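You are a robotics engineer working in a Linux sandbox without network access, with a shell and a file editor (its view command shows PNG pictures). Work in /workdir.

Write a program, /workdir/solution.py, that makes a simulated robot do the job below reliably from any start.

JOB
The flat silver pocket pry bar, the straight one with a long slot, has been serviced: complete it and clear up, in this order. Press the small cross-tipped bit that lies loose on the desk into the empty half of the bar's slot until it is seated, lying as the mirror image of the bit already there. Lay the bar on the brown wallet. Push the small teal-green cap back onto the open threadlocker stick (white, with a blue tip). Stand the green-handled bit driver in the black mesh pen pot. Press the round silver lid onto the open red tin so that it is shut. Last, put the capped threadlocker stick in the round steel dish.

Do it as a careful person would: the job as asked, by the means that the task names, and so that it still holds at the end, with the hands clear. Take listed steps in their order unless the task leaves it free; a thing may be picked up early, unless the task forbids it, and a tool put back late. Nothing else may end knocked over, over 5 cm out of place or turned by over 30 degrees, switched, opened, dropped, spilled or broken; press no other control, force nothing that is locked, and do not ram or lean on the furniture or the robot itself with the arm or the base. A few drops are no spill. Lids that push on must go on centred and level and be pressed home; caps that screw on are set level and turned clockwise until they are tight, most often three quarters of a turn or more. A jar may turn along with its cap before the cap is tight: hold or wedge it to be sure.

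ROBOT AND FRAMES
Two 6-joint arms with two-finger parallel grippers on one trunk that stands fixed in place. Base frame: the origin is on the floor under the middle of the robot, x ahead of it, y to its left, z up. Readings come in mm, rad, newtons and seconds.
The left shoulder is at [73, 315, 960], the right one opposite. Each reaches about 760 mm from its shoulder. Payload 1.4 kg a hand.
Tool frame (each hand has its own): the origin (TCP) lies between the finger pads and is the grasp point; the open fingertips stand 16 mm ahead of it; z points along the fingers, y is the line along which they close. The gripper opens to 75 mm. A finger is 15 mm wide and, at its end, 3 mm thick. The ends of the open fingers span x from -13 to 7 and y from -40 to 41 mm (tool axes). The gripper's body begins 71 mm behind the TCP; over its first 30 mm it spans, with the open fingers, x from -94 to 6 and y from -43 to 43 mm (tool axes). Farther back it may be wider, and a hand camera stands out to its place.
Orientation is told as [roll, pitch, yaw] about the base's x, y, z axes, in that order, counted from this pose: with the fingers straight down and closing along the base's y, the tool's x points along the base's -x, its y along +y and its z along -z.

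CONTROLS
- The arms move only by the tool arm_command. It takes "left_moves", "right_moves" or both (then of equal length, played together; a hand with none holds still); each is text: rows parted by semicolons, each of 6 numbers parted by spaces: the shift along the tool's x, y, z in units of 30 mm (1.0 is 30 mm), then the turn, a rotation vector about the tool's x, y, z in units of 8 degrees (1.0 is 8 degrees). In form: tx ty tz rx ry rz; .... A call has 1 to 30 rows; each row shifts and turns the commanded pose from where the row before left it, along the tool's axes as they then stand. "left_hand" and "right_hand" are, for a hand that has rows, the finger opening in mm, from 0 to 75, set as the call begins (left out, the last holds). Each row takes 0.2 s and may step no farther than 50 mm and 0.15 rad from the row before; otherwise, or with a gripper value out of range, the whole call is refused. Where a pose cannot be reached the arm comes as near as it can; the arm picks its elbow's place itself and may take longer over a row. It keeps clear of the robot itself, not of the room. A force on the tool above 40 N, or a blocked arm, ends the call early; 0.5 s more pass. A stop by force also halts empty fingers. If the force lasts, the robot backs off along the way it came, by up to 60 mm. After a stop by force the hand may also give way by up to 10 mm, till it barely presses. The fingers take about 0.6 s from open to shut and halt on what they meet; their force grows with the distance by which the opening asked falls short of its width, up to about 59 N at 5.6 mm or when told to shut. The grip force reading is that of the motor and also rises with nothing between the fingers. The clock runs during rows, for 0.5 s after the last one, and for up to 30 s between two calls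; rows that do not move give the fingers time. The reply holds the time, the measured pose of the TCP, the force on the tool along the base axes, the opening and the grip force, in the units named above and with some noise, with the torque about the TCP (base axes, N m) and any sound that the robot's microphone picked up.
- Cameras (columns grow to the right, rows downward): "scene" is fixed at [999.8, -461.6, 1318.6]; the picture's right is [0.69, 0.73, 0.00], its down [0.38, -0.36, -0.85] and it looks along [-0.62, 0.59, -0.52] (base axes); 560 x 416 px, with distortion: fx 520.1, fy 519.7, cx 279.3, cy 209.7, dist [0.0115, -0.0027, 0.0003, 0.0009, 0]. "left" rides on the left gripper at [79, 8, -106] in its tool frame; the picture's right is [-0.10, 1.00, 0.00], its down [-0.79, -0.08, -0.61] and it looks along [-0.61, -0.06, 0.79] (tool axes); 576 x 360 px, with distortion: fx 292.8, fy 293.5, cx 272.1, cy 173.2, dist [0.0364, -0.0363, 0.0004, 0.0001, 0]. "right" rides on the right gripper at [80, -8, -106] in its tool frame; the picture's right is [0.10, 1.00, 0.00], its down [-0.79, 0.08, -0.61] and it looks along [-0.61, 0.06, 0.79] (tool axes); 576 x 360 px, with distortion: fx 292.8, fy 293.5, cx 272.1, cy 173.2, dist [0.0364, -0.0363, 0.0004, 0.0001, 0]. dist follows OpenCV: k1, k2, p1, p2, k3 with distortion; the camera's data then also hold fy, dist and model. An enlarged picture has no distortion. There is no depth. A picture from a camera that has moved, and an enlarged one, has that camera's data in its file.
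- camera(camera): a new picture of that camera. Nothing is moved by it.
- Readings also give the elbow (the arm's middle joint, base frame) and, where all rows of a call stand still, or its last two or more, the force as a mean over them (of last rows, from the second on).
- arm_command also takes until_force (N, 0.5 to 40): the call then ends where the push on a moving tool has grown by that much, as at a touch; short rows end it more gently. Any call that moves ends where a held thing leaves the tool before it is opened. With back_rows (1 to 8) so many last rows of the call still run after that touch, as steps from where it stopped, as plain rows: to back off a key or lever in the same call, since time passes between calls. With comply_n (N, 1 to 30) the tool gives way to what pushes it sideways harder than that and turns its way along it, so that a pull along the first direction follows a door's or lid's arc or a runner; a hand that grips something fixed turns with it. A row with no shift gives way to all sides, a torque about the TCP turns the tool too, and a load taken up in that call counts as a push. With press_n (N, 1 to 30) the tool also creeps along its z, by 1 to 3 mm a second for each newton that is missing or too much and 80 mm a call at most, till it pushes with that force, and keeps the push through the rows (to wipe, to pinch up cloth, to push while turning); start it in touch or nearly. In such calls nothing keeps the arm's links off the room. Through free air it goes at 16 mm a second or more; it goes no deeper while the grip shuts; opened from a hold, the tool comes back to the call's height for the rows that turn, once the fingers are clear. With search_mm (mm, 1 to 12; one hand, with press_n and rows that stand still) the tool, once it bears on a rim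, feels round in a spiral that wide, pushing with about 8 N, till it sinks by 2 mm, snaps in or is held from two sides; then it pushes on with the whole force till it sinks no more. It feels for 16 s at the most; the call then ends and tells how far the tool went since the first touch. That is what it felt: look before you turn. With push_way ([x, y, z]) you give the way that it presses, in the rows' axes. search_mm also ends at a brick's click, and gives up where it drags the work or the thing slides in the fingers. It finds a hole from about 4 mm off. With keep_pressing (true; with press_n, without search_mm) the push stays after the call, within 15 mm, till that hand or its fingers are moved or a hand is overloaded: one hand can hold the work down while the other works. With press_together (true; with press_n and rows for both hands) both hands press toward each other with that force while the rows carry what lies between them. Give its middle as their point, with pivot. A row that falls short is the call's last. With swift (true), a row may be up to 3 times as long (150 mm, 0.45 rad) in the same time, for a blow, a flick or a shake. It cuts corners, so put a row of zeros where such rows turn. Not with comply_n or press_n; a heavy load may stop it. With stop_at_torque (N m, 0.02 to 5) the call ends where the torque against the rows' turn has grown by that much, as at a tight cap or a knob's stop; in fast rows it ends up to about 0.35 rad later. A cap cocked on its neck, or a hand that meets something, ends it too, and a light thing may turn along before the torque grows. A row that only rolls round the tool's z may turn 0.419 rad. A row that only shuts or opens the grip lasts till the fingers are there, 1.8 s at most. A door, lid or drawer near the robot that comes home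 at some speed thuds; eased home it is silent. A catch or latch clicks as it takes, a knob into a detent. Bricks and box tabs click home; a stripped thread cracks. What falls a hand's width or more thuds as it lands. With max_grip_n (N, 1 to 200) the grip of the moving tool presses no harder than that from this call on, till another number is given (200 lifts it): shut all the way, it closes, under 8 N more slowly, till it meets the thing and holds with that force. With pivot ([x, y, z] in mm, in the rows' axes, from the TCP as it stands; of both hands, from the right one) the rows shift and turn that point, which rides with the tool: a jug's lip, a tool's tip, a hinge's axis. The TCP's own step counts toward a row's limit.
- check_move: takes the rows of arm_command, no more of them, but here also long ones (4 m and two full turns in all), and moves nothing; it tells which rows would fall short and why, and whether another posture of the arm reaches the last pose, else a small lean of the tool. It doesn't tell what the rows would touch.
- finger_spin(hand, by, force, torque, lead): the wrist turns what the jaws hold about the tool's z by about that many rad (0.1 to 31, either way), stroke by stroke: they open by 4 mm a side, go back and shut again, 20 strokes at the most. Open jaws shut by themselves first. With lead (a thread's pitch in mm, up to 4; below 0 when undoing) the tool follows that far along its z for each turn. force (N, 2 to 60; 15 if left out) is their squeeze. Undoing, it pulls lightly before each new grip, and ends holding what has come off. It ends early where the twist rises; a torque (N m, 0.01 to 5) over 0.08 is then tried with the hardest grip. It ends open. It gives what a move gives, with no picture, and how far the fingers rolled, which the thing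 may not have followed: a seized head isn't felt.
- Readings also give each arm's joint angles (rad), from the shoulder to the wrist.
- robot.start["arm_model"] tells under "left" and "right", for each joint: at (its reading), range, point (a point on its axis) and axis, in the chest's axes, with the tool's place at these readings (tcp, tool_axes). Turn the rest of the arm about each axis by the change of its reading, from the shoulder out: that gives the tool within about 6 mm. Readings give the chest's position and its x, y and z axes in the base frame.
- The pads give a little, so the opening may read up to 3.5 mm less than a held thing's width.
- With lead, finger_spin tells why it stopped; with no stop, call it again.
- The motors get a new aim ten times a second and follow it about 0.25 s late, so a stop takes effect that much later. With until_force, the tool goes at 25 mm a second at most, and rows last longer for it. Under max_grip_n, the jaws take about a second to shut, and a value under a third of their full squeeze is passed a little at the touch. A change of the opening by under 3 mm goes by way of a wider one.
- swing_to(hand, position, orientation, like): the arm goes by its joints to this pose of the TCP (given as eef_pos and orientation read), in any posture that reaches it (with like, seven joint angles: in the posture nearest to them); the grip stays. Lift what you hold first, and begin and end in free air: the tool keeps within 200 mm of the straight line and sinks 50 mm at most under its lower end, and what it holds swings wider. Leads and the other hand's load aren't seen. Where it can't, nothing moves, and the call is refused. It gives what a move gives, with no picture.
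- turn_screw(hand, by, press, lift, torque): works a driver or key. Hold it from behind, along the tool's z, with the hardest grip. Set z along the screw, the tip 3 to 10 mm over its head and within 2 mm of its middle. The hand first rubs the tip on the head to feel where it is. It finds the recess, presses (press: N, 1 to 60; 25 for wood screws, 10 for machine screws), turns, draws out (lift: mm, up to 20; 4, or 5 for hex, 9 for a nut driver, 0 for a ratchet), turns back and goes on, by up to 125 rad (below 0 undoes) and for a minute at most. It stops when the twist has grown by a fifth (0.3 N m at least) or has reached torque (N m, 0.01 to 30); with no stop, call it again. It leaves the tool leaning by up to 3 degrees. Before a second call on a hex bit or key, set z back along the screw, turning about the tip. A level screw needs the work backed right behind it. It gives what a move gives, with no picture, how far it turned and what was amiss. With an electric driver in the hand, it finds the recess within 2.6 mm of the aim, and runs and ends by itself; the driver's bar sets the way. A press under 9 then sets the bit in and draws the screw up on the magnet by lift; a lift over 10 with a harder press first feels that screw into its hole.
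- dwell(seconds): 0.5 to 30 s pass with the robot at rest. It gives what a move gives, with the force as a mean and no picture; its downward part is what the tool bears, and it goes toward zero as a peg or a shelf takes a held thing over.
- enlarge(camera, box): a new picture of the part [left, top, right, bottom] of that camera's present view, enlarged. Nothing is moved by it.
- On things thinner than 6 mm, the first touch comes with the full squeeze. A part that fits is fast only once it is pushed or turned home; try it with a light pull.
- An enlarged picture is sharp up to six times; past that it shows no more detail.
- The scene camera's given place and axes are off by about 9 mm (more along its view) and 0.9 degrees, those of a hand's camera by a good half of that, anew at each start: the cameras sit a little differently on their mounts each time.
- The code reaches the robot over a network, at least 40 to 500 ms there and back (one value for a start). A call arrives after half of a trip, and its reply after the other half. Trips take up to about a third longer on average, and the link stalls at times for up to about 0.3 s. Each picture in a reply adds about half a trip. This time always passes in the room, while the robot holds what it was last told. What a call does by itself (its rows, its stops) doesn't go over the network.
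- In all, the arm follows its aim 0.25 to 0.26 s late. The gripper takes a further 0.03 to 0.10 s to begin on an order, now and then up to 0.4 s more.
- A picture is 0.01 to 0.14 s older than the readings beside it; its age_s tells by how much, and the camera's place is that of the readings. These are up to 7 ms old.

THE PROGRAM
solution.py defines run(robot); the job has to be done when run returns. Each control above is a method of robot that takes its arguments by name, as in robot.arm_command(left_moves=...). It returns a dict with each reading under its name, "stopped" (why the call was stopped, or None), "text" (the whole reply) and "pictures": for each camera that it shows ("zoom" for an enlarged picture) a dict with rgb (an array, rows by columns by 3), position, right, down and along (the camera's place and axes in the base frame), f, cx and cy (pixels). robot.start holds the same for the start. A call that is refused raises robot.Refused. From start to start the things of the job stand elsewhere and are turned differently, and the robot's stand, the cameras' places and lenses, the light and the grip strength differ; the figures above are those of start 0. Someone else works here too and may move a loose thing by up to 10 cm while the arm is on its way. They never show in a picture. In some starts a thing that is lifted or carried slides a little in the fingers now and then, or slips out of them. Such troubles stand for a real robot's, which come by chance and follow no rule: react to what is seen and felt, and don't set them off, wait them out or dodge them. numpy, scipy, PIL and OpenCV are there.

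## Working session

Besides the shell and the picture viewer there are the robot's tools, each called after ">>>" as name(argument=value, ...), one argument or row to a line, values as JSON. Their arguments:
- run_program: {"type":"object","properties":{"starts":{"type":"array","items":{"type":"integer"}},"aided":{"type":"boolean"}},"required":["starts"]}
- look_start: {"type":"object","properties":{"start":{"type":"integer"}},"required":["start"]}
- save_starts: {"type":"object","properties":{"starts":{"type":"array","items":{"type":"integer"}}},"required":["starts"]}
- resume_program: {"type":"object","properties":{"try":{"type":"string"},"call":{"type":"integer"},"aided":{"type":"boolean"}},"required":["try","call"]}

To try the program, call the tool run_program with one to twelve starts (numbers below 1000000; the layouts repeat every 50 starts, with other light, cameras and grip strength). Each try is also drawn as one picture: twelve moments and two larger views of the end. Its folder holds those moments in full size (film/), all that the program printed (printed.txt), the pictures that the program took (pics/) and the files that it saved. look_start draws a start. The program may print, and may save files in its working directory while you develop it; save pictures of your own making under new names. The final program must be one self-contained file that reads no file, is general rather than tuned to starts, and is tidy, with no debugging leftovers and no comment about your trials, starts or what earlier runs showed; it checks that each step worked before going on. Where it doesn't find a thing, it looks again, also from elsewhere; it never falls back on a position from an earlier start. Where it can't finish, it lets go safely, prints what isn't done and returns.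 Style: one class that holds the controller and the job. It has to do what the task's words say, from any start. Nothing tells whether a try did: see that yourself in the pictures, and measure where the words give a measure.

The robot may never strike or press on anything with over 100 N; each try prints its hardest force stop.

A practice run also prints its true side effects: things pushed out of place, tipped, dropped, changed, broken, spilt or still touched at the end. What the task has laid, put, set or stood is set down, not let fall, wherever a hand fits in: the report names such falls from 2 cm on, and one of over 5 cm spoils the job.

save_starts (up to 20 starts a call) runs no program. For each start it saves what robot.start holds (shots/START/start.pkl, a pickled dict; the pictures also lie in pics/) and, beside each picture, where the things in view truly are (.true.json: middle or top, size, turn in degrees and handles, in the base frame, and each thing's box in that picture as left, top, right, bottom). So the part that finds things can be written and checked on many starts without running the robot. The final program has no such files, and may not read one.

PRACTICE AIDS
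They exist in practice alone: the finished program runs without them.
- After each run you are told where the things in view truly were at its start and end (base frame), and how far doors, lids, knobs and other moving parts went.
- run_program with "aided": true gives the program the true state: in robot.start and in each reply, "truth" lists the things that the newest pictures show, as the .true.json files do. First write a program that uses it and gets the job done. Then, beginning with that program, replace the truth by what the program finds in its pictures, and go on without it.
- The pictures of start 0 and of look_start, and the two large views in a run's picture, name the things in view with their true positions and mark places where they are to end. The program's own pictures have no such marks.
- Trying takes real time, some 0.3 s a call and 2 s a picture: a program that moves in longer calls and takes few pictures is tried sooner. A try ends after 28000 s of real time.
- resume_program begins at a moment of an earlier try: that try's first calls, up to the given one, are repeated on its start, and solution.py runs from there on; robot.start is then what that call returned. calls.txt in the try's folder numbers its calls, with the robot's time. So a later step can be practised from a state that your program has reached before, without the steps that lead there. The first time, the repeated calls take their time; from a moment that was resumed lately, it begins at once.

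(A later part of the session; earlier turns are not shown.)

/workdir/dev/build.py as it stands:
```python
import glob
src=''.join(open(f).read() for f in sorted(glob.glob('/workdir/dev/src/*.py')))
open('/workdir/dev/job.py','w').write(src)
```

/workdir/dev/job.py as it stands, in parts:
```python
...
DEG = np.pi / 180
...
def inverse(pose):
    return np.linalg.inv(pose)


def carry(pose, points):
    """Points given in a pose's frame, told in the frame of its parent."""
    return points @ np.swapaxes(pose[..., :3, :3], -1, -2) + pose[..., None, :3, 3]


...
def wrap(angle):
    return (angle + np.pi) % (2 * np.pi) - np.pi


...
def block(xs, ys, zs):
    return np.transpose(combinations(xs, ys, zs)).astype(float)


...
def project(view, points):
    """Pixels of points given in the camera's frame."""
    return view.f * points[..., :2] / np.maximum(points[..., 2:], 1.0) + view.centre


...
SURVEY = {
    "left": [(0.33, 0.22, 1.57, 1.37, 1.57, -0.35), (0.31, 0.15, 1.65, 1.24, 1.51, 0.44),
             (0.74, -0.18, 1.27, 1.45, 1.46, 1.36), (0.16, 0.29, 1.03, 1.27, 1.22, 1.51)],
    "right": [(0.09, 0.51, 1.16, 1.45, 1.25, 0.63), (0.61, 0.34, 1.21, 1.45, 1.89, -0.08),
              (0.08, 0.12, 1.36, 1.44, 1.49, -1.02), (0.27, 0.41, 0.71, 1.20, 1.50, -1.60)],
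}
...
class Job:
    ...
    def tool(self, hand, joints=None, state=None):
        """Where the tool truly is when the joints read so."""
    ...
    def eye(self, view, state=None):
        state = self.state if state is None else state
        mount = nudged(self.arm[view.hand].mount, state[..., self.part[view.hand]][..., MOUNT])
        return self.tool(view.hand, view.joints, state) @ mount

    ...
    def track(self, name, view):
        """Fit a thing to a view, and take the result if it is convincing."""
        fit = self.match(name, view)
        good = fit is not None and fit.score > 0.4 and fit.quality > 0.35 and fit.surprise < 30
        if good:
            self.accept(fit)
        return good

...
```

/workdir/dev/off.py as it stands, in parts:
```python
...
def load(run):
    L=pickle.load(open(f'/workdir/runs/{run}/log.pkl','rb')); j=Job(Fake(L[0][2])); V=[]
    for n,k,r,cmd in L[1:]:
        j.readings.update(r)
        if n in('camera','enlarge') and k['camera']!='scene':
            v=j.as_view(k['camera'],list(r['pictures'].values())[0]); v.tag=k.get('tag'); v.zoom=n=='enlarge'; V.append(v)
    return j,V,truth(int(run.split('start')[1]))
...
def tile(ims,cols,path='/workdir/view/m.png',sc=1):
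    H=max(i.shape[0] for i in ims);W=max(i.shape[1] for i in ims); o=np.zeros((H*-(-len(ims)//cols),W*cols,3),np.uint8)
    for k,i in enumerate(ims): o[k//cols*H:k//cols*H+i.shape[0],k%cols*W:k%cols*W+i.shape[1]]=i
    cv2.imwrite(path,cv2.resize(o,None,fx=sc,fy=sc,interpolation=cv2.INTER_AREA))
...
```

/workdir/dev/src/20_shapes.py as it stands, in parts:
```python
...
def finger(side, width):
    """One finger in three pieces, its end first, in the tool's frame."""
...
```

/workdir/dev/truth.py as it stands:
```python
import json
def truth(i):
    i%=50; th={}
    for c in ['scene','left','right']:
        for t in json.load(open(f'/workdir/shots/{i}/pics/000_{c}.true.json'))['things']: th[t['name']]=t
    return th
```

>>> run_program(
  starts=[1,8,10,12,13,14,17,19,25,30,34,36],
  aided=true,
)

```text
start 1: the program ran to its end; ended at 42 s after 26 calls; force stops 0; side effects: none; picture: runs/013_start1/film.png
truly, at the start (base frame, mm): pocket pry bar middle [475.0, 263.0, 764.0], turned -47.0 degrees; wallet middle [540.0, 106.0, 769.0], turned -45.0 degrees; threadlocker stick middle [498.0, -127.0, 794.0], turned -94.0 degrees; magnetic bit handle middle [530.0, -249.0, 771.0], turned 123.0 degrees; pen pot middle [764.0, -274.0, 809.0], turned -175.0 degrees; lever-lid tin middle [437.0, 3.0, 789.0], turned -152.0 degrees; steel parts dish middle [761.0, -1.0, 781.0], turned 156.0 degrees; socket-end screw middle [434.0, 308.0, 767.0], turned -47.0 degrees; notch screw middle [451.0, 290.0, 767.0], turned -47.0 degrees; pry bar cover plate middle [467.0, 272.0, 768.0], turned -47.0 degrees; flat bit middle [468.0, 271.0, 766.0], turned -47.0 degrees; cross bit middle [404.0, 136.0, 763.0], turned -45.0 degrees; tin lid middle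 [346.0, 106.0, 764.0], turned -45.0 degrees; threadlocker cap middle [567.0, -140.0, 772.0], turned -45.0 degrees; bunch of keys middle [700.0, 544.0, 763.0], turned -15.0 degrees; vernier calliper middle [70.0, 497.0, 763.0], turned -45.0 degrees
truly, at the end (base frame, mm): pocket pry bar middle [475.0, 263.0, 764.0], turned -47.0 degrees; wallet middle [540.0, 106.0, 769.0], turned -45.0 degrees; threadlocker stick middle [498.0, -127.0, 794.0], turned -94.0 degrees; magnetic bit handle middle [530.0, -249.0, 771.0], turned 123.0 degrees; pen pot middle [764.0, -274.0, 809.0], turned -175.0 degrees; lever-lid tin middle [437.0, 3.0, 789.0], turned -152.0 degrees; steel parts dish middle [761.0, -1.0, 781.0], turned 156.0 degrees; pry bar cover plate middle [467.0, 272.0, 768.0], turned -47.0 degrees; flat bit middle [468.0, 271.0, 766.0], turned -47.0 degrees; vernier calliper middle [70.0, 497.0, 763.0], turned -45.0 degrees; polishing cloth middle [424.0, 821.0, 761.0]; bunch of keys middle [700.0, 544.0, 763.0], turned -15.0 degrees; cross bit middle [404.0, 136.0, 763.0], turned -45.0 degrees; tin lid middle [346.0, 106.0, 764.0], turned -45.0 degrees; kitchen scale middle [54.0, 769.0, 769.0], turned -43.0 degrees; threadlocker cap middle [567.0, -140.0, 772.0], turned -45.0 degrees

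start 8: the program ran to its end; ended at 40 s after 26 calls; force stops 0; side effects: none; picture: runs/013_start8/film.png
truly, at the start (base frame, mm): pocket pry bar middle [494.0, 282.0, 764.0], turned -47.0 degrees; wallet middle [535.0, 121.0, 769.0], turned 139.0 degrees; threadlocker stick middle [429.0, 7.0, 794.0], turned 7.0 degrees; magnetic bit handle middle [516.0, -202.0, 771.0], turned 71.0 degrees; pen pot middle [786.0, -260.0, 809.0], turned 79.0 degrees; lever-lid tin middle [325.0, -13.0, 789.0], turned 88.0 degrees; steel parts dish middle [721.0, 40.0, 781.0], turned -108.0 degrees; socket-end screw middle [453.0, 327.0, 767.0], turned -47.0 degrees; notch screw middle [470.0, 309.0, 767.0], turned -47.0 degrees; pry bar cover plate middle [486.0, 291.0, 768.0], turned -47.0 degrees; flat bit middle [487.0, 290.0, 766.0], turned -47.0 degrees; tip-end screw middle [527.0, 246.0, 767.0], turned -47.0 degrees; cross bit middle [423.0, 154.0, 763.0], turned -45.0 degrees; tin lid middle [346.0, 106.0, 764.0], turned -45.0 degrees; threadlocker cap middle [585.0, -122.0, 772.0], turned -45.0 degrees; bunch of keys middle [700.0, 544.0, 763.0], turned -15.0 degrees
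truly, at the end (base frame, mm): pocket pry bar middle [494.0, 282.0, 764.0], turned -47.0 degrees; wallet middle [535.0, 121.0, 769.0], turned 139.0 degrees; threadlocker stick middle [429.0, 7.0, 794.0], turned 7.0 degrees; magnetic bit handle middle [516.0, -202.0, 771.0], turned 71.0 degrees; pen pot middle [786.0, -260.0, 809.0], turned 79.0 degrees; lever-lid tin middle [325.0, -13.0, 789.0], turned 88.0 degrees; steel parts dish middle [721.0, 40.0, 781.0], turned -108.0 degrees; pry bar cover plate middle [486.0, 291.0, 768.0], turned -47.0 degrees; flat bit middle [487.0, 290.0, 766.0], turned -47.0 degrees; vernier calliper middle [88.0, 515.0, 763.0], turned -45.0 degrees; calliper slide middle [63.0, 557.0, 764.0], slid to -0.0 (shut 0.0, open 100.0); polishing cloth middle [424.0, 821.0, 761.0]; cross bit middle [423.0, 154.0, 763.0], turned -45.0 degrees; bunch of keys middle [700.0, 544.0, 763.0], turned -15.0 degrees; tin lid middle [346.0, 106.0, 764.0], turned -45.0 degrees; kitchen scale middle [73.0, 787.0, 769.0], turned -43.0 degrees
truly, parts that move: calliper slide slides from 0 (shut) to 100 (open) mm: -0 at the start, -0 to -0 on the way, -0 at the end

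start 10: the program ran to its end; ended at 41 s after 26 calls; force stops 0; side effects: none; picture: runs/013_start10/film.png
truly, at the start (base frame, mm): pocket pry bar middle [424.0, 353.0, 764.0], turned -47.0 degrees; wallet middle [451.0, 185.0, 769.0], turned 55.0 degrees; threadlocker stick middle [479.0, 18.0, 794.0], turned 13.0 degrees; magnetic bit handle middle [366.0, -61.0, 771.0], turned 110.0 degrees; pen pot middle [698.0, -117.0, 809.0], turned -22.0 degrees; lever-lid tin middle [392.0, 61.0, 789.0], turned 7.0 degrees; steel parts dish middle [633.0, 69.0, 781.0], turned 120.0 degrees; tip-end screw middle [457.0, 317.0, 767.0], turned -47.0 degrees; pry bar cover plate middle [415.0, 362.0, 768.0], turned -47.0 degrees; flat bit middle [416.0, 361.0, 766.0], turned -47.0 degrees; notch screw middle [399.0, 380.0, 767.0], turned -47.0 degrees; cross bit middle [352.0, 225.0, 763.0], turned -45.0 degrees; socket-end screw middle [382.0, 398.0, 767.0], turned -47.0 degrees; tin lid middle [276.0, 177.0, 764.0], turned -45.0 degrees; threadlocker cap middle [515.0, -51.0, 772.0], turned -45.0 degrees; wristwatch middle [743.0, 474.0, 765.0], turned -48.0 degrees
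truly, at the end (base frame, mm): pocket pry bar middle [424.0, 353.0, 764.0], turned -47.0 degrees; wallet middle [451.0, 185.0, 769.0], turned 55.0 degrees; threadlocker stick middle [479.0, 18.0, 794.0], turned 13.0 degrees; magnetic bit handle middle [366.0, -61.0, 771.0], turned 110.0 degrees; pen pot middle [698.0, -117.0, 809.0], turned -22.0 degrees; lever-lid tin middle [392.0, 61.0, 789.0], turned 7.0 degrees; steel parts dish middle [633.0, 69.0, 781.0], turned 120.0 degrees; pry bar cover plate middle [415.0, 362.0, 768.0], turned -47.0 degrees; flat bit middle [416.0, 361.0, 766.0], turned -47.0 degrees; cross bit middle [352.0, 225.0, 763.0], turned -45.0 degrees; bunch of keys middle [629.0, 615.0, 763.0], turned -15.0 degrees; tin lid middle [276.0, 177.0, 764.0], turned -45.0 degrees; vernier calliper middle [17.0, 586.0, 763.0], turned -45.0 degrees; calliper slide middle [-8.0, 628.0, 764.0], slid to -0.0 (shut 0.0, open 100.0); coin middle [686.0, 693.0, 761.0], turned -45.0 degrees; wristwatch middle [743.0, 474.0, 765.0], turned -48.0 degrees
truly, parts that move: calliper slide slides from 0 (shut) to 100 (open) mm: -0 at the start, -0 to -0 on the way, -0 at the end

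start 12: the program ran to its end; ended at 41 s after 26 calls; force stops 0; side effects: none; picture: runs/013_start12/film.png
truly, at the start (base frame, mm): pocket pry bar middle [514.0, 373.0, 764.0], turned -47.0 degrees; wallet middle [670.0, 312.0, 769.0], turned -39.0 degrees; threadlocker stick middle [520.0, -7.0, 794.0], turned 162.0 degrees; magnetic bit handle middle [458.0, -91.0, 771.0], turned 59.0 degrees; pen pot middle [738.0, -210.0, 809.0], turned -145.0 degrees; lever-lid tin middle [484.0, 93.0, 789.0], turned -35.0 degrees; steel parts dish middle [670.0, 57.0, 781.0], turned -48.0 degrees; vernier calliper middle [109.0, 606.0, 763.0], turned -45.0 degrees; calliper slide middle [84.0, 648.0, 764.0], slid to -0.0 (shut 0.0, open 100.0); pry bar cover plate middle [506.0, 381.0, 768.0], turned -47.0 degrees; polishing cloth middle [388.0, 857.0, 761.0]; threadlocker cap middle [606.0, -30.0, 772.0], turned -45.0 degrees; cross bit middle [443.0, 245.0, 763.0], turned -45.0 degrees; kitchen scale middle [93.0, 878.0, 769.0], turned -43.0 degrees; bunch of keys middle [665.0, 580.0, 763.0], turned -15.0 degrees; tin lid middle [311.0, 141.0, 764.0], turned -45.0 degrees
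truly, at the end (base frame, mm): pocket pry bar middle [514.0, 373.0, 764.0], turned -47.0 degrees; wallet middle [670.0, 312.0, 769.0], turned -39.0 degrees; threadlocker stick middle [520.0, -7.0, 794.0], turned 162.0 degrees; magnetic bit handle middle [458.0, -91.0, 771.0], turned 59.0 degrees; pen pot middle [738.0, -210.0, 809.0], turned -145.0 degrees; lever-lid tin middle [484.0, 93.0, 789.0], turned -35.0 degrees; steel parts dish middle [670.0, 57.0, 781.0], turned -48.0 degrees; pry bar cover plate middle [506.0, 381.0, 768.0], turned -47.0 degrees; flat bit middle [507.0, 381.0, 766.0], turned -47.0 degrees; cross bit middle [443.0, 245.0, 763.0], turned -45.0 degrees; vernier calliper middle [109.0, 606.0, 763.0], turned -45.0 degrees; calliper slide middle [84.0, 648.0, 764.0], slid to -0.0 (shut 0.0, open 100.0); bunch of keys middle [665.0, 580.0, 763.0], turned -15.0 degrees; polishing cloth middle [388.0, 857.0, 761.0]; tin lid middle [311.0, 141.0, 764.0], turned -45.0 degrees; coin middle [721.0, 658.0, 761.0], turned -45.0 degrees
truly, parts that move: calliper slide slides from 0 (shut) to 100 (open) mm: -0 at the start, -0 to -0 on the way, -0 at the end

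start 13: the program ran to its end; ended at 46 s after 26 calls; force stops 0; side effects: none; picture: runs/013_start13/film.png
truly, at the start (base frame, mm): pocket pry bar middle [557.0, 416.0, 764.0], turned -47.0 degrees; wallet middle [579.0, 231.0, 769.0], turned -45.0 degrees; threadlocker stick middle [612.0, -27.0, 794.0], turned -51.0 degrees; magnetic bit handle middle [501.0, 7.0, 771.0], turned 59.0 degrees; pen pot middle [673.0, -215.0, 809.0], turned -169.0 degrees; lever-lid tin middle [435.0, 107.0, 789.0], turned 97.0 degrees; steel parts dish middle [760.0, 100.0, 781.0], turned -137.0 degrees; vernier calliper middle [152.0, 649.0, 763.0], turned -45.0 degrees; calliper slide middle [127.0, 691.0, 764.0], slid to -0.0 (shut 0.0, open 100.0); pry bar cover plate middle [549.0, 425.0, 768.0], turned -47.0 degrees; polishing cloth middle [388.0, 857.0, 761.0]; cross bit middle [486.0, 289.0, 763.0], turned -45.0 degrees; bunch of keys middle [665.0, 580.0, 763.0], turned -15.0 degrees; kitchen scale middle [136.0, 921.0, 769.0], turned -43.0 degrees; threadlocker cap middle [649.0, 13.0, 772.0], turned -45.0 degrees; tin lid middle [311.0, 141.0, 764.0], turned -45.0 degrees
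truly, at the end (base frame, mm): pocket pry bar middle [557.0, 416.0, 764.0], turned -47.0 degrees; wallet middle [579.0, 231.0, 769.0], turned -45.0 degrees; threadlocker stick middle [612.0, -27.0, 794.0], turned -51.0 degrees; magnetic bit handle middle [501.0, 7.0, 771.0], turned 59.0 degrees; pen pot middle [673.0, -215.0, 809.0], turned -169.0 degrees; lever-lid tin middle [435.0, 107.0, 789.0], turned 97.0 degrees; steel parts dish middle [760.0, 100.0, 781.0], turned -137.0 degrees; pry bar cover plate middle [549.0, 425.0, 768.0], turned -47.0 degrees; flat bit middle [550.0, 424.0, 766.0], turned -47.0 degrees; cross bit middle [486.0, 289.0, 763.0], turned -45.0 degrees; vernier calliper middle [152.0, 649.0, 763.0], turned -45.0 degrees; calliper slide middle [127.0, 691.0, 764.0], slid to -0.0 (shut 0.0, open 100.0); bunch of keys middle [665.0, 580.0, 763.0], turned -15.0 degrees; polishing cloth middle [388.0, 857.0, 761.0]; tin lid middle [311.0, 141.0, 764.0], turned -45.0 degrees; coin middle [721.0, 658.0, 761.0], turned -45.0 degrees
truly, parts that move: calliper slide slides from 0 (shut) to 100 (open) mm: -0 at the start, -0 to -0 on the way, -0 at the end

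start 14: the program ran to its end; ended at 48 s after 26 calls; force stops 0; side effects: none; picture: runs/013_start14/film.png
truly, at the start (base frame, mm): pocket pry bar middle [486.0, 345.0, 764.0], turned -47.0 degrees; wallet middle [565.0, 199.0, 769.0], turned -104.0 degrees; threadlocker stick middle [389.0, -8.0, 794.0], turned 57.0 degrees; magnetic bit handle middle [494.0, -40.0, 771.0], turned -163.0 degrees; pen pot middle [665.0, -252.0, 809.0], turned 6.0 degrees; lever-lid tin middle [401.0, 97.0, 789.0], turned 28.0 degrees; steel parts dish middle [639.0, 47.0, 781.0], turned 41.0 degrees; cross bit middle [416.0, 218.0, 763.0], turned -45.0 degrees; pry bar cover plate middle [478.0, 354.0, 768.0], turned -47.0 degrees; flat bit middle [479.0, 353.0, 766.0], turned -47.0 degrees; socket-end screw middle [445.0, 390.0, 767.0], turned -47.0 degrees; tip-end screw middle [520.0, 309.0, 767.0], turned -47.0 degrees; tin lid middle [276.0, 106.0, 764.0], turned -45.0 degrees; threadlocker cap middle [578.0, -58.0, 772.0], turned -45.0 degrees; bunch of keys middle [629.0, 544.0, 763.0], turned -15.0 degrees; wristwatch middle [743.0, 403.0, 765.0], turned -48.0 degrees
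truly, at the end (base frame, mm): pocket pry bar middle [486.0, 345.0, 764.0], turned -47.0 degrees; wallet middle [565.0, 199.0, 769.0], turned -104.0 degrees; threadlocker stick middle [389.0, -8.0, 794.0], turned 57.0 degrees; magnetic bit handle middle [494.0, -40.0, 771.0], turned -163.0 degrees; pen pot middle [665.0, -252.0, 809.0], turned 6.0 degrees; lever-lid tin middle [401.0, 97.0, 789.0], turned 28.0 degrees; steel parts dish middle [639.0, 47.0, 781.0], turned 41.0 degrees; pry bar cover plate middle [478.0, 354.0, 768.0], turned -47.0 degrees; flat bit middle [479.0, 353.0, 766.0], turned -47.0 degrees; cross bit middle [416.0, 218.0, 763.0], turned -45.0 degrees; bunch of keys middle [629.0, 544.0, 763.0], turned -15.0 degrees; vernier calliper middle [81.0, 579.0, 763.0], turned -45.0 degrees; calliper slide middle [56.0, 621.0, 764.0], slid to -0.0 (shut 0.0, open 100.0); polishing cloth middle [353.0, 821.0, 761.0]; coin middle [686.0, 622.0, 761.0], turned -45.0 degrees; coin middle [707.0, 587.0, 761.0], turned -45.0 degrees
truly, parts that move: calliper slide slides from 0 (shut) to 100 (open) mm: -0 at the start, -0 to -0 on the way, -0 at the end

start 17: the program ran to its end; ended at 40 s after 26 calls; force stops 0; side effects: none; picture: runs/013_start17/film.png
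truly, at the start (base frame, mm): pocket pry bar middle [484.0, 342.0, 764.0], turned -47.0 degrees; wallet middle [642.0, 274.0, 769.0], turned -30.0 degrees; threadlocker stick middle [501.0, 6.0, 794.0], turned -21.0 degrees; magnetic bit handle middle [531.0, -148.0, 771.0], turned -17.0 degrees; pen pot middle [699.0, -177.0, 809.0], turned 109.0 degrees; lever-lid tin middle [373.0, 1.0, 789.0], turned -90.0 degrees; steel parts dish middle [676.0, 55.0, 781.0], turned -139.0 degrees; notch screw middle [460.0, 370.0, 767.0], turned -47.0 degrees; pry bar cover plate middle [475.0, 351.0, 768.0], turned -47.0 degrees; socket-end screw middle [442.0, 387.0, 767.0], turned -47.0 degrees; flat bit middle [476.0, 350.0, 766.0], turned -47.0 degrees; cross bit middle [413.0, 215.0, 763.0], turned -45.0 degrees; tip-end screw middle [517.0, 306.0, 767.0], turned -47.0 degrees; tin lid middle [276.0, 106.0, 764.0], turned -45.0 degrees; threadlocker cap middle [576.0, -61.0, 772.0], turned -45.0 degrees; bunch of keys middle [629.0, 544.0, 763.0], turned -15.0 degrees
truly, at the end (base frame, mm): pocket pry bar middle [484.0, 342.0, 764.0], turned -47.0 degrees; wallet middle [642.0, 274.0, 769.0], turned -30.0 degrees; threadlocker stick middle [501.0, 6.0, 794.0], turned -21.0 degrees; magnetic bit handle middle [531.0, -148.0, 771.0], turned -17.0 degrees; pen pot middle [699.0, -177.0, 809.0], turned 109.0 degrees; lever-lid tin middle [373.0, 1.0, 789.0], turned -90.0 degrees; steel parts dish middle [676.0, 55.0, 781.0], turned -139.0 degrees; pry bar cover plate middle [475.0, 351.0, 768.0], turned -47.0 degrees; flat bit middle [476.0, 350.0, 766.0], turned -47.0 degrees; vernier calliper middle [78.0, 576.0, 763.0], turned -45.0 degrees; bunch of keys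 middle [629.0, 544.0, 763.0], turned -15.0 degrees; cross bit middle [413.0, 215.0, 763.0], turned -45.0 degrees; calliper slide middle [53.0, 618.0, 764.0], slid to -0.0 (shut 0.0, open 100.0); polishing cloth middle [353.0, 821.0, 761.0]; coin middle [686.0, 622.0, 761.0], turned -45.0 degrees; coin middle [707.0, 587.0, 761.0], turned -45.0 degrees
truly, parts that move: calliper slide slides from 0 (shut) to 100 (open) mm: -0 at the start, -0 to -0 on the way, -0 at the end

start 19: the program ran to its end; ended at 41 s after 26 calls; force stops 0; side effects: none; picture: runs/013_start19/film.png
truly, at the start (base frame, mm): pocket pry bar middle [475.0, 263.0, 764.0], turned -47.0 degrees; wallet middle [564.0, 122.0, 769.0], turned -123.0 degrees; threadlocker stick middle [466.0, -158.0, 794.0], turned 11.0 degrees; magnetic bit handle middle [396.0, -59.0, 771.0], turned -106.0 degrees; pen pot middle [646.0, -206.0, 809.0], turned 135.0 degrees; lever-lid tin middle [284.0, 24.0, 789.0], turned -60.0 degrees; steel parts dish middle [732.0, 23.0, 781.0], turned 171.0 degrees; socket-end screw middle [434.0, 308.0, 767.0], turned -47.0 degrees; notch screw middle [451.0, 290.0, 767.0], turned -47.0 degrees; pry bar cover plate middle [467.0, 272.0, 768.0], turned -47.0 degrees; flat bit middle [468.0, 271.0, 766.0], turned -47.0 degrees; tip-end screw middle [508.0, 227.0, 767.0], turned -47.0 degrees; cross bit middle [404.0, 136.0, 763.0], turned -45.0 degrees; tin lid middle [346.0, 106.0, 764.0], turned -45.0 degrees; threadlocker cap middle [567.0, -140.0, 772.0], turned -45.0 degrees; vernier calliper middle [70.0, 497.0, 763.0], turned -45.0 degrees
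truly, at the end (base frame, mm): pocket pry bar middle [475.0, 263.0, 764.0], turned -47.0 degrees; wallet middle [564.0, 122.0, 769.0], turned -123.0 degrees; threadlocker stick middle [466.0, -158.0, 794.0], turned 11.0 degrees; magnetic bit handle middle [396.0, -59.0, 771.0], turned -106.0 degrees; pen pot middle [646.0, -206.0, 809.0], turned 135.0 degrees; lever-lid tin middle [284.0, 24.0, 789.0], turned -60.0 degrees; steel parts dish middle [732.0, 23.0, 781.0], turned 171.0 degrees; pry bar cover plate middle [467.0, 272.0, 768.0], turned -47.0 degrees; flat bit middle [468.0, 271.0, 766.0], turned -47.0 degrees; vernier calliper middle [70.0, 497.0, 763.0], turned -45.0 degrees; calliper slide middle [45.0, 539.0, 764.0], slid to -0.0 (shut 0.0, open 100.0); cross bit middle [404.0, 136.0, 763.0], turned -45.0 degrees; tin lid middle [346.0, 106.0, 764.0], turned -45.0 degrees; kitchen scale middle [54.0, 769.0, 769.0], turned -43.0 degrees
truly, parts that move: calliper slide slides from 0 (shut) to 100 (open) mm: -0 at the start, -0 to -0 on the way, -0 at the end

start 25: the program ran to its end; ended at 44 s after 26 calls; force stops 0; side effects: none; picture: runs/013_start25/film.png
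truly, at the start (base frame, mm): pocket pry bar middle [527.0, 385.0, 764.0], turned -47.0 degrees; wallet middle [541.0, 207.0, 769.0], turned 140.0 degrees; threadlocker stick middle [512.0, 11.0, 794.0], turned 135.0 degrees; magnetic bit handle middle [447.0, -73.0, 771.0], turned -123.0 degrees; pen pot middle [554.0, -121.0, 809.0], turned 9.0 degrees; lever-lid tin middle [386.0, 51.0, 789.0], turned 112.0 degrees; steel parts dish middle [735.0, 61.0, 781.0], turned 47.0 degrees; vernier calliper middle [121.0, 619.0, 763.0], turned -45.0 degrees; calliper slide middle [96.0, 661.0, 764.0], slid to -0.0 (shut 0.0, open 100.0); polishing cloth middle [353.0, 821.0, 761.0]; pry bar cover plate middle [519.0, 394.0, 768.0], turned -47.0 degrees; flat bit middle [519.0, 393.0, 766.0], turned -47.0 degrees; bunch of keys middle [629.0, 544.0, 763.0], turned -15.0 degrees; cross bit middle [456.0, 258.0, 763.0], turned -45.0 degrees; threadlocker cap middle [619.0, -18.0, 772.0], turned -45.0 degrees; kitchen scale middle [106.0, 891.0, 769.0], turned -43.0 degrees
truly, at the end (base frame, mm): pocket pry bar middle [527.0, 385.0, 764.0], turned -47.0 degrees; wallet middle [541.0, 207.0, 769.0], turned 140.0 degrees; threadlocker stick middle [512.0, 11.0, 794.0], turned 135.0 degrees; magnetic bit handle middle [447.0, -73.0, 771.0], turned -123.0 degrees; pen pot middle [554.0, -121.0, 809.0], turned 9.0 degrees; lever-lid tin middle [386.0, 51.0, 789.0], turned 112.0 degrees; steel parts dish middle [735.0, 61.0, 781.0], turned 47.0 degrees; pry bar cover plate middle [519.0, 394.0, 768.0], turned -47.0 degrees; flat bit middle [519.0, 393.0, 766.0], turned -47.0 degrees; cross bit middle [456.0, 258.0, 763.0], turned -45.0 degrees; bunch of keys middle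 [629.0, 544.0, 763.0], turned -15.0 degrees; vernier calliper middle [121.0, 619.0, 763.0], turned -45.0 degrees; calliper slide middle [96.0, 661.0, 764.0], slid to -0.0 (shut 0.0, open 100.0); polishing cloth middle [353.0, 821.0, 761.0]; coin middle [686.0, 622.0, 761.0], turned -45.0 degrees; coin middle [707.0, 587.0, 761.0], turned -45.0 degrees
truly, parts that move: calliper slide slides from 0 (shut) to 100 (open) mm: -0 at the start, -0 to -0 on the way, -0 at the end

start 30: the program ran to its end; ended at 40 s after 26 calls; force stops 0; side effects: none; picture: runs/013_start30/film.png
truly, at the start (base frame, mm): pocket pry bar middle [498.0, 286.0, 764.0], turned -47.0 degrees; wallet middle [563.0, 129.0, 769.0], turned -45.0 degrees; threadlocker stick middle [542.0, -48.0, 794.0], turned -151.0 degrees; magnetic bit handle middle [461.0, -124.0, 771.0], turned 58.0 degrees; pen pot middle [680.0, -325.0, 809.0], turned -27.0 degrees; lever-lid tin middle [373.0, -28.0, 789.0], turned -15.0 degrees; steel parts dish middle [725.0, 13.0, 781.0], turned -177.0 degrees; socket-end screw middle [456.0, 331.0, 767.0], turned -47.0 degrees; notch screw middle [474.0, 313.0, 767.0], turned -47.0 degrees; pry bar cover plate middle [490.0, 294.0, 768.0], turned -47.0 degrees; flat bit middle [490.0, 294.0, 766.0], turned -47.0 degrees; tip-end screw middle [531.0, 250.0, 767.0], turned -47.0 degrees; cross bit middle [427.0, 158.0, 763.0], turned -45.0 degrees; tin lid middle [346.0, 106.0, 764.0], turned -45.0 degrees; threadlocker cap middle [590.0, -117.0, 772.0], turned -45.0 degrees; vernier calliper middle [92.0, 519.0, 763.0], turned -45.0 degrees
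truly, at the end (base frame, mm): pocket pry bar middle [498.0, 286.0, 764.0], turned -47.0 degrees; wallet middle [563.0, 129.0, 769.0], turned -45.0 degrees; threadlocker stick middle [542.0, -48.0, 794.0], turned -151.0 degrees; magnetic bit handle middle [461.0, -124.0, 771.0], turned 58.0 degrees; pen pot middle [680.0, -325.0, 809.0], turned -27.0 degrees; lever-lid tin middle [373.0, -28.0, 789.0], turned -15.0 degrees; steel parts dish middle [725.0, 13.0, 781.0], turned -177.0 degrees; pry bar cover plate middle [490.0, 294.0, 768.0], turned -47.0 degrees; flat bit middle [490.0, 294.0, 766.0], turned -47.0 degrees; vernier calliper middle [92.0, 519.0, 763.0], turned -45.0 degrees; calliper slide middle [67.0, 561.0, 764.0], slid to -0.0 (shut 0.0, open 100.0); polishing cloth middle [424.0, 821.0, 761.0]; cross bit middle [427.0, 158.0, 763.0], turned -45.0 degrees; tin lid middle [346.0, 106.0, 764.0], turned -45.0 degrees; kitchen scale middle [77.0, 791.0, 769.0], turned -43.0 degrees
truly, parts that move: calliper slide slides from 0 (shut) to 100 (open) mm: -0 at the start, -0 to -0 on the way, -0 at the end

start 34: the program ran to its end; ended at 42 s after 26 calls; force stops 0; side effects: none; picture: runs/013_start34/film.png
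truly, at the start (base frame, mm): pocket pry bar middle [595.0, 383.0, 764.0], turned -47.0 degrees; wallet middle [612.0, 218.0, 769.0], turned -38.0 degrees; threadlocker stick middle [598.0, -70.0, 794.0], turned -11.0 degrees; magnetic bit handle middle [525.0, -71.0, 771.0], turned -38.0 degrees; pen pot middle [715.0, -173.0, 809.0], turned 69.0 degrees; lever-lid tin middle [508.0, 78.0, 789.0], turned -29.0 degrees; steel parts dish middle [742.0, 120.0, 781.0], turned -45.0 degrees; vernier calliper middle [189.0, 615.0, 763.0], turned -45.0 degrees; calliper slide middle [164.0, 657.0, 764.0], slid to -0.0 (shut 0.0, open 100.0); polishing cloth middle [424.0, 821.0, 761.0]; pry bar cover plate middle [587.0, 391.0, 768.0], turned -47.0 degrees; kitchen scale middle [173.0, 887.0, 769.0], turned -43.0 degrees; cross bit middle [523.0, 255.0, 763.0], turned -45.0 degrees; bunch of keys middle [700.0, 544.0, 763.0], turned -15.0 degrees; threadlocker cap middle [686.0, -21.0, 772.0], turned -45.0 degrees; tin lid middle [346.0, 106.0, 764.0], turned -45.0 degrees
truly, at the end (base frame, mm): pocket pry bar middle [595.0, 383.0, 764.0], turned -47.0 degrees; wallet middle [612.0, 218.0, 769.0], turned -38.0 degrees; threadlocker stick middle [598.0, -70.0, 794.0], turned -11.0 degrees; magnetic bit handle middle [525.0, -71.0, 771.0], turned -38.0 degrees; pen pot middle [715.0, -173.0, 809.0], turned 69.0 degrees; lever-lid tin middle [508.0, 78.0, 789.0], turned -29.0 degrees; steel parts dish middle [742.0, 120.0, 781.0], turned -45.0 degrees; vernier calliper middle [189.0, 615.0, 763.0], turned -45.0 degrees; pry bar cover plate middle [587.0, 391.0, 768.0], turned -47.0 degrees; flat bit middle [587.0, 391.0, 766.0], turned -47.0 degrees; calliper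 slide middle [164.0, 657.0, 764.0], slid to -0.0 (shut 0.0, open 100.0); cross bit middle [523.0, 255.0, 763.0], turned -45.0 degrees; polishing cloth middle [424.0, 821.0, 761.0]; bunch of keys middle [700.0, 544.0, 763.0], turned -15.0 degrees; tin lid middle [346.0, 106.0, 764.0], turned -45.0 degrees
truly, parts that move: calliper slide slides from 0 (shut) to 100 (open) mm: -0 at the start, -0 to -0 on the way, -0 at the end

start 36: the program ran to its end; ended at 43 s after 26 calls; force stops 0; side effects: none; picture: runs/013_start36/film.png
truly, at the start (base frame, mm): pocket pry bar middle [524.0, 383.0, 764.0], turned -47.0 degrees; wallet middle [624.0, 252.0, 769.0], turned 25.0 degrees; threadlocker stick middle [496.0, -102.0, 794.0], turned 28.0 degrees; magnetic bit handle middle [392.0, -106.0, 771.0], turned -54.0 degrees; pen pot middle [642.0, -191.0, 809.0], turned 101.0 degrees; lever-lid tin middle [430.0, 59.0, 789.0], turned 66.0 degrees; steel parts dish middle [680.0, 87.0, 781.0], turned 37.0 degrees; vernier calliper middle [118.0, 615.0, 763.0], turned -45.0 degrees; calliper slide middle [93.0, 657.0, 764.0], slid to -0.0 (shut 0.0, open 100.0); polishing cloth middle [353.0, 821.0, 761.0]; pry bar cover plate middle [516.0, 391.0, 768.0], turned -47.0 degrees; bunch of keys middle [629.0, 544.0, 763.0], turned -15.0 degrees; cross bit middle [453.0, 255.0, 763.0], turned -45.0 degrees; threadlocker cap middle [615.0, -21.0, 772.0], turned -45.0 degrees; kitchen scale middle [103.0, 887.0, 769.0], turned -43.0 degrees; coin middle [686.0, 622.0, 761.0], turned -45.0 degrees
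truly, at the end (base frame, mm): pocket pry bar middle [524.0, 383.0, 764.0], turned -47.0 degrees; wallet middle [624.0, 252.0, 769.0], turned 25.0 degrees; threadlocker stick middle [496.0, -102.0, 794.0], turned 28.0 degrees; magnetic bit handle middle [392.0, -106.0, 771.0], turned -54.0 degrees; pen pot middle [642.0, -191.0, 809.0], turned 101.0 degrees; lever-lid tin middle [430.0, 59.0, 789.0], turned 66.0 degrees; steel parts dish middle [680.0, 87.0, 781.0], turned 37.0 degrees; pry bar cover plate middle [516.0, 391.0, 768.0], turned -47.0 degrees; flat bit middle [517.0, 391.0, 766.0], turned -47.0 degrees; cross bit middle [453.0, 255.0, 763.0], turned -45.0 degrees; bunch of keys middle [629.0, 544.0, 763.0], turned -15.0 degrees; vernier calliper middle [118.0, 615.0, 763.0], turned -45.0 degrees; calliper slide middle [93.0, 657.0, 764.0], slid to -0.0 (shut 0.0, open 100.0); polishing cloth middle [353.0, 821.0, 761.0]; coin middle [686.0, 622.0, 761.0], turned -45.0 degrees; coin middle [707.0, 587.0, 761.0], turned -45.0 degrees
truly, parts that move: calliper slide slides from 0 (shut) to 100 (open) mm: -0 at the start, -0 to -0 on the way, -0 at the end
```

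```bash
cd /workdir
cat > dev/v1.py <<'E'
from off import *
ims=[]
for s in sys.argv[1:]:
    j,V,T=load('013_start'+s); ims+=[v.rgb[:,:,::-1] for v in V if not v.zoom]
tile(ims,4,sc=.75)
E
python dev/v1.py 1 25
```

```text
(no output)
```

View /workdir/view/m.png

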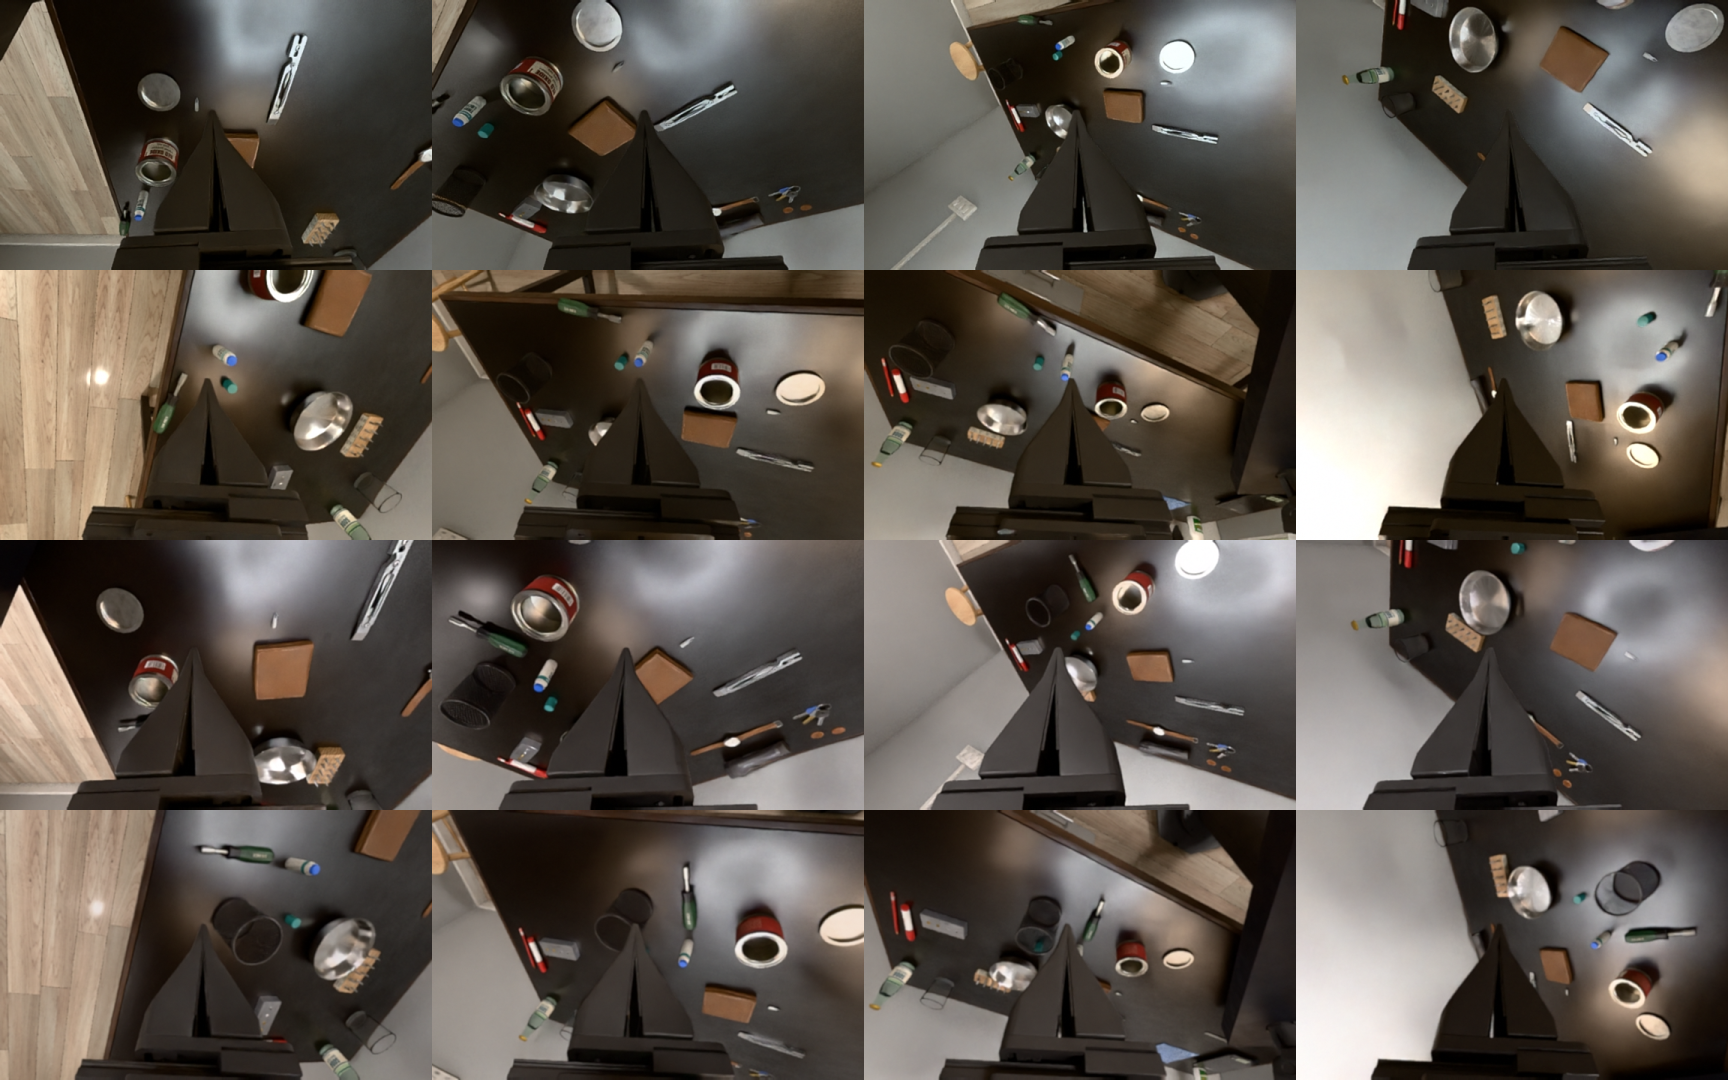

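```bash
cd /workdir && python - <<'E'
import pickle
L=pickle.load(open('/workdir/runs/013_start1/log.pkl','rb'))
for i,(n,k,r,c) in enumerate(L):
    if n=='camera': print(i,[t for t in r['truth'] if t['name']=='wallet'], len(r['truth'])); break
E
cat dev/truth.py; python -c "import cv2,scipy,numpy;print(cv2.__version__,scipy.__version__,numpy.__version__)"; ls runs/013_start1/pics | head -5
```

```text
7 [{'name': 'wallet', 'centre': [540.0, 106.0, 769.0], 'size': [110.0, 92.0, 18.0], 'yaw': -45.0, 'tilt': 0, 'foot_top_z': [760.0, 778.0]}] 15
import json
def truth(i):
    i%=50; th={}
    for c in ['scene','left','right']:
        for t in json.load(open(f'/workdir/shots/{i}/pics/000_{c}.true.json'))['things']: th[t['name']]=t
    return th
4.12.0 1.16.1 2.3.5
000_left.json
000_left.png
000_right.json
000_right.png
000_scene.json
```

```bash
cd /workdir && ls runs/013_start1/pics | tail -8 | tr '\n' ' '; cat > dev/v2.py <<'E'
from off import *
COL={'teal':(172,22,.35),'blue':(222,20,.35),'red':(2,13,.5),'brown':(24,11,.38),'green':(125,32,.2)}
def own(j,v):
    m=np.zeros(v.size[::-1],np.uint8); seen=inverse(j.eye(v))@j.tool(v.hand,v.joints)
    for p in finger(-1,v.width)+finger(1,v.width)+[block([-94,10],[-62,62],[-101,-62])]:
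        cv2.fillConvexPoly(m,cv2.convexHull(project(v,carry(seen,p)).astype(np.int32)),1)
    return m
ims=[]
for s in sys.argv[1:]:
    j,V,T=load('013_start'+s)
    for v in V:
        if v.zoom: print(j.track('fingers',v),end=' ')
    for v in [v for v in V if not v.zoom][1::2]:
        m=own(j,v); g=np.median(v.rgb[m>0],0)+4; print(g,end=' ')
        im=(v.rgb/255*(g.mean()/g)**.8).astype(np.float32)
        h,sat,val=cv2.split(cv2.cvtColor(im,cv2.COLOR_RGB2HSV)); sat=sat*val/(val+.04)
        o=np.zeros(im.shape)
        for (h0,dh,s0),c in zip(COL.values(),[(255,255,0),(255,0,0),(0,0,255),(0,160,255),(0,255,0)]):
            o+=(np.exp(-(wrap((h-h0)*DEG)/DEG/dh)**4)*np.clip((sat-s0)/.16+.5,0,1))[...,None]*c
        a=(np.clip(im,0,1)**.7*255).astype(np.uint8)[:,:,::-1].copy(); cv2.drawContours(a,cv2.findContours(m,0,1)[0],-1,(0,255,0),1)
        ims.append((a,o.clip(0,255).astype(np.uint8)))
tile([i[k] for r in range(0,len(ims),4) for k in(0,1) for i in ims[r:r+4]],4,sc=.65)
E
python dev/v2.py 1 36
```

```text
025_right.json 025_right.png 027_right.json 027_right.png 030_right.json 030_right.png 033_scene.json 033_scene.png True True [36. 32. 25.] [45. 42. 35.] [44. 36. 26.] [37. 28. 14.] True True [33. 25. 21.] [49. 41. 37.] [40. 32. 26.] [30. 22. 16.] 
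```

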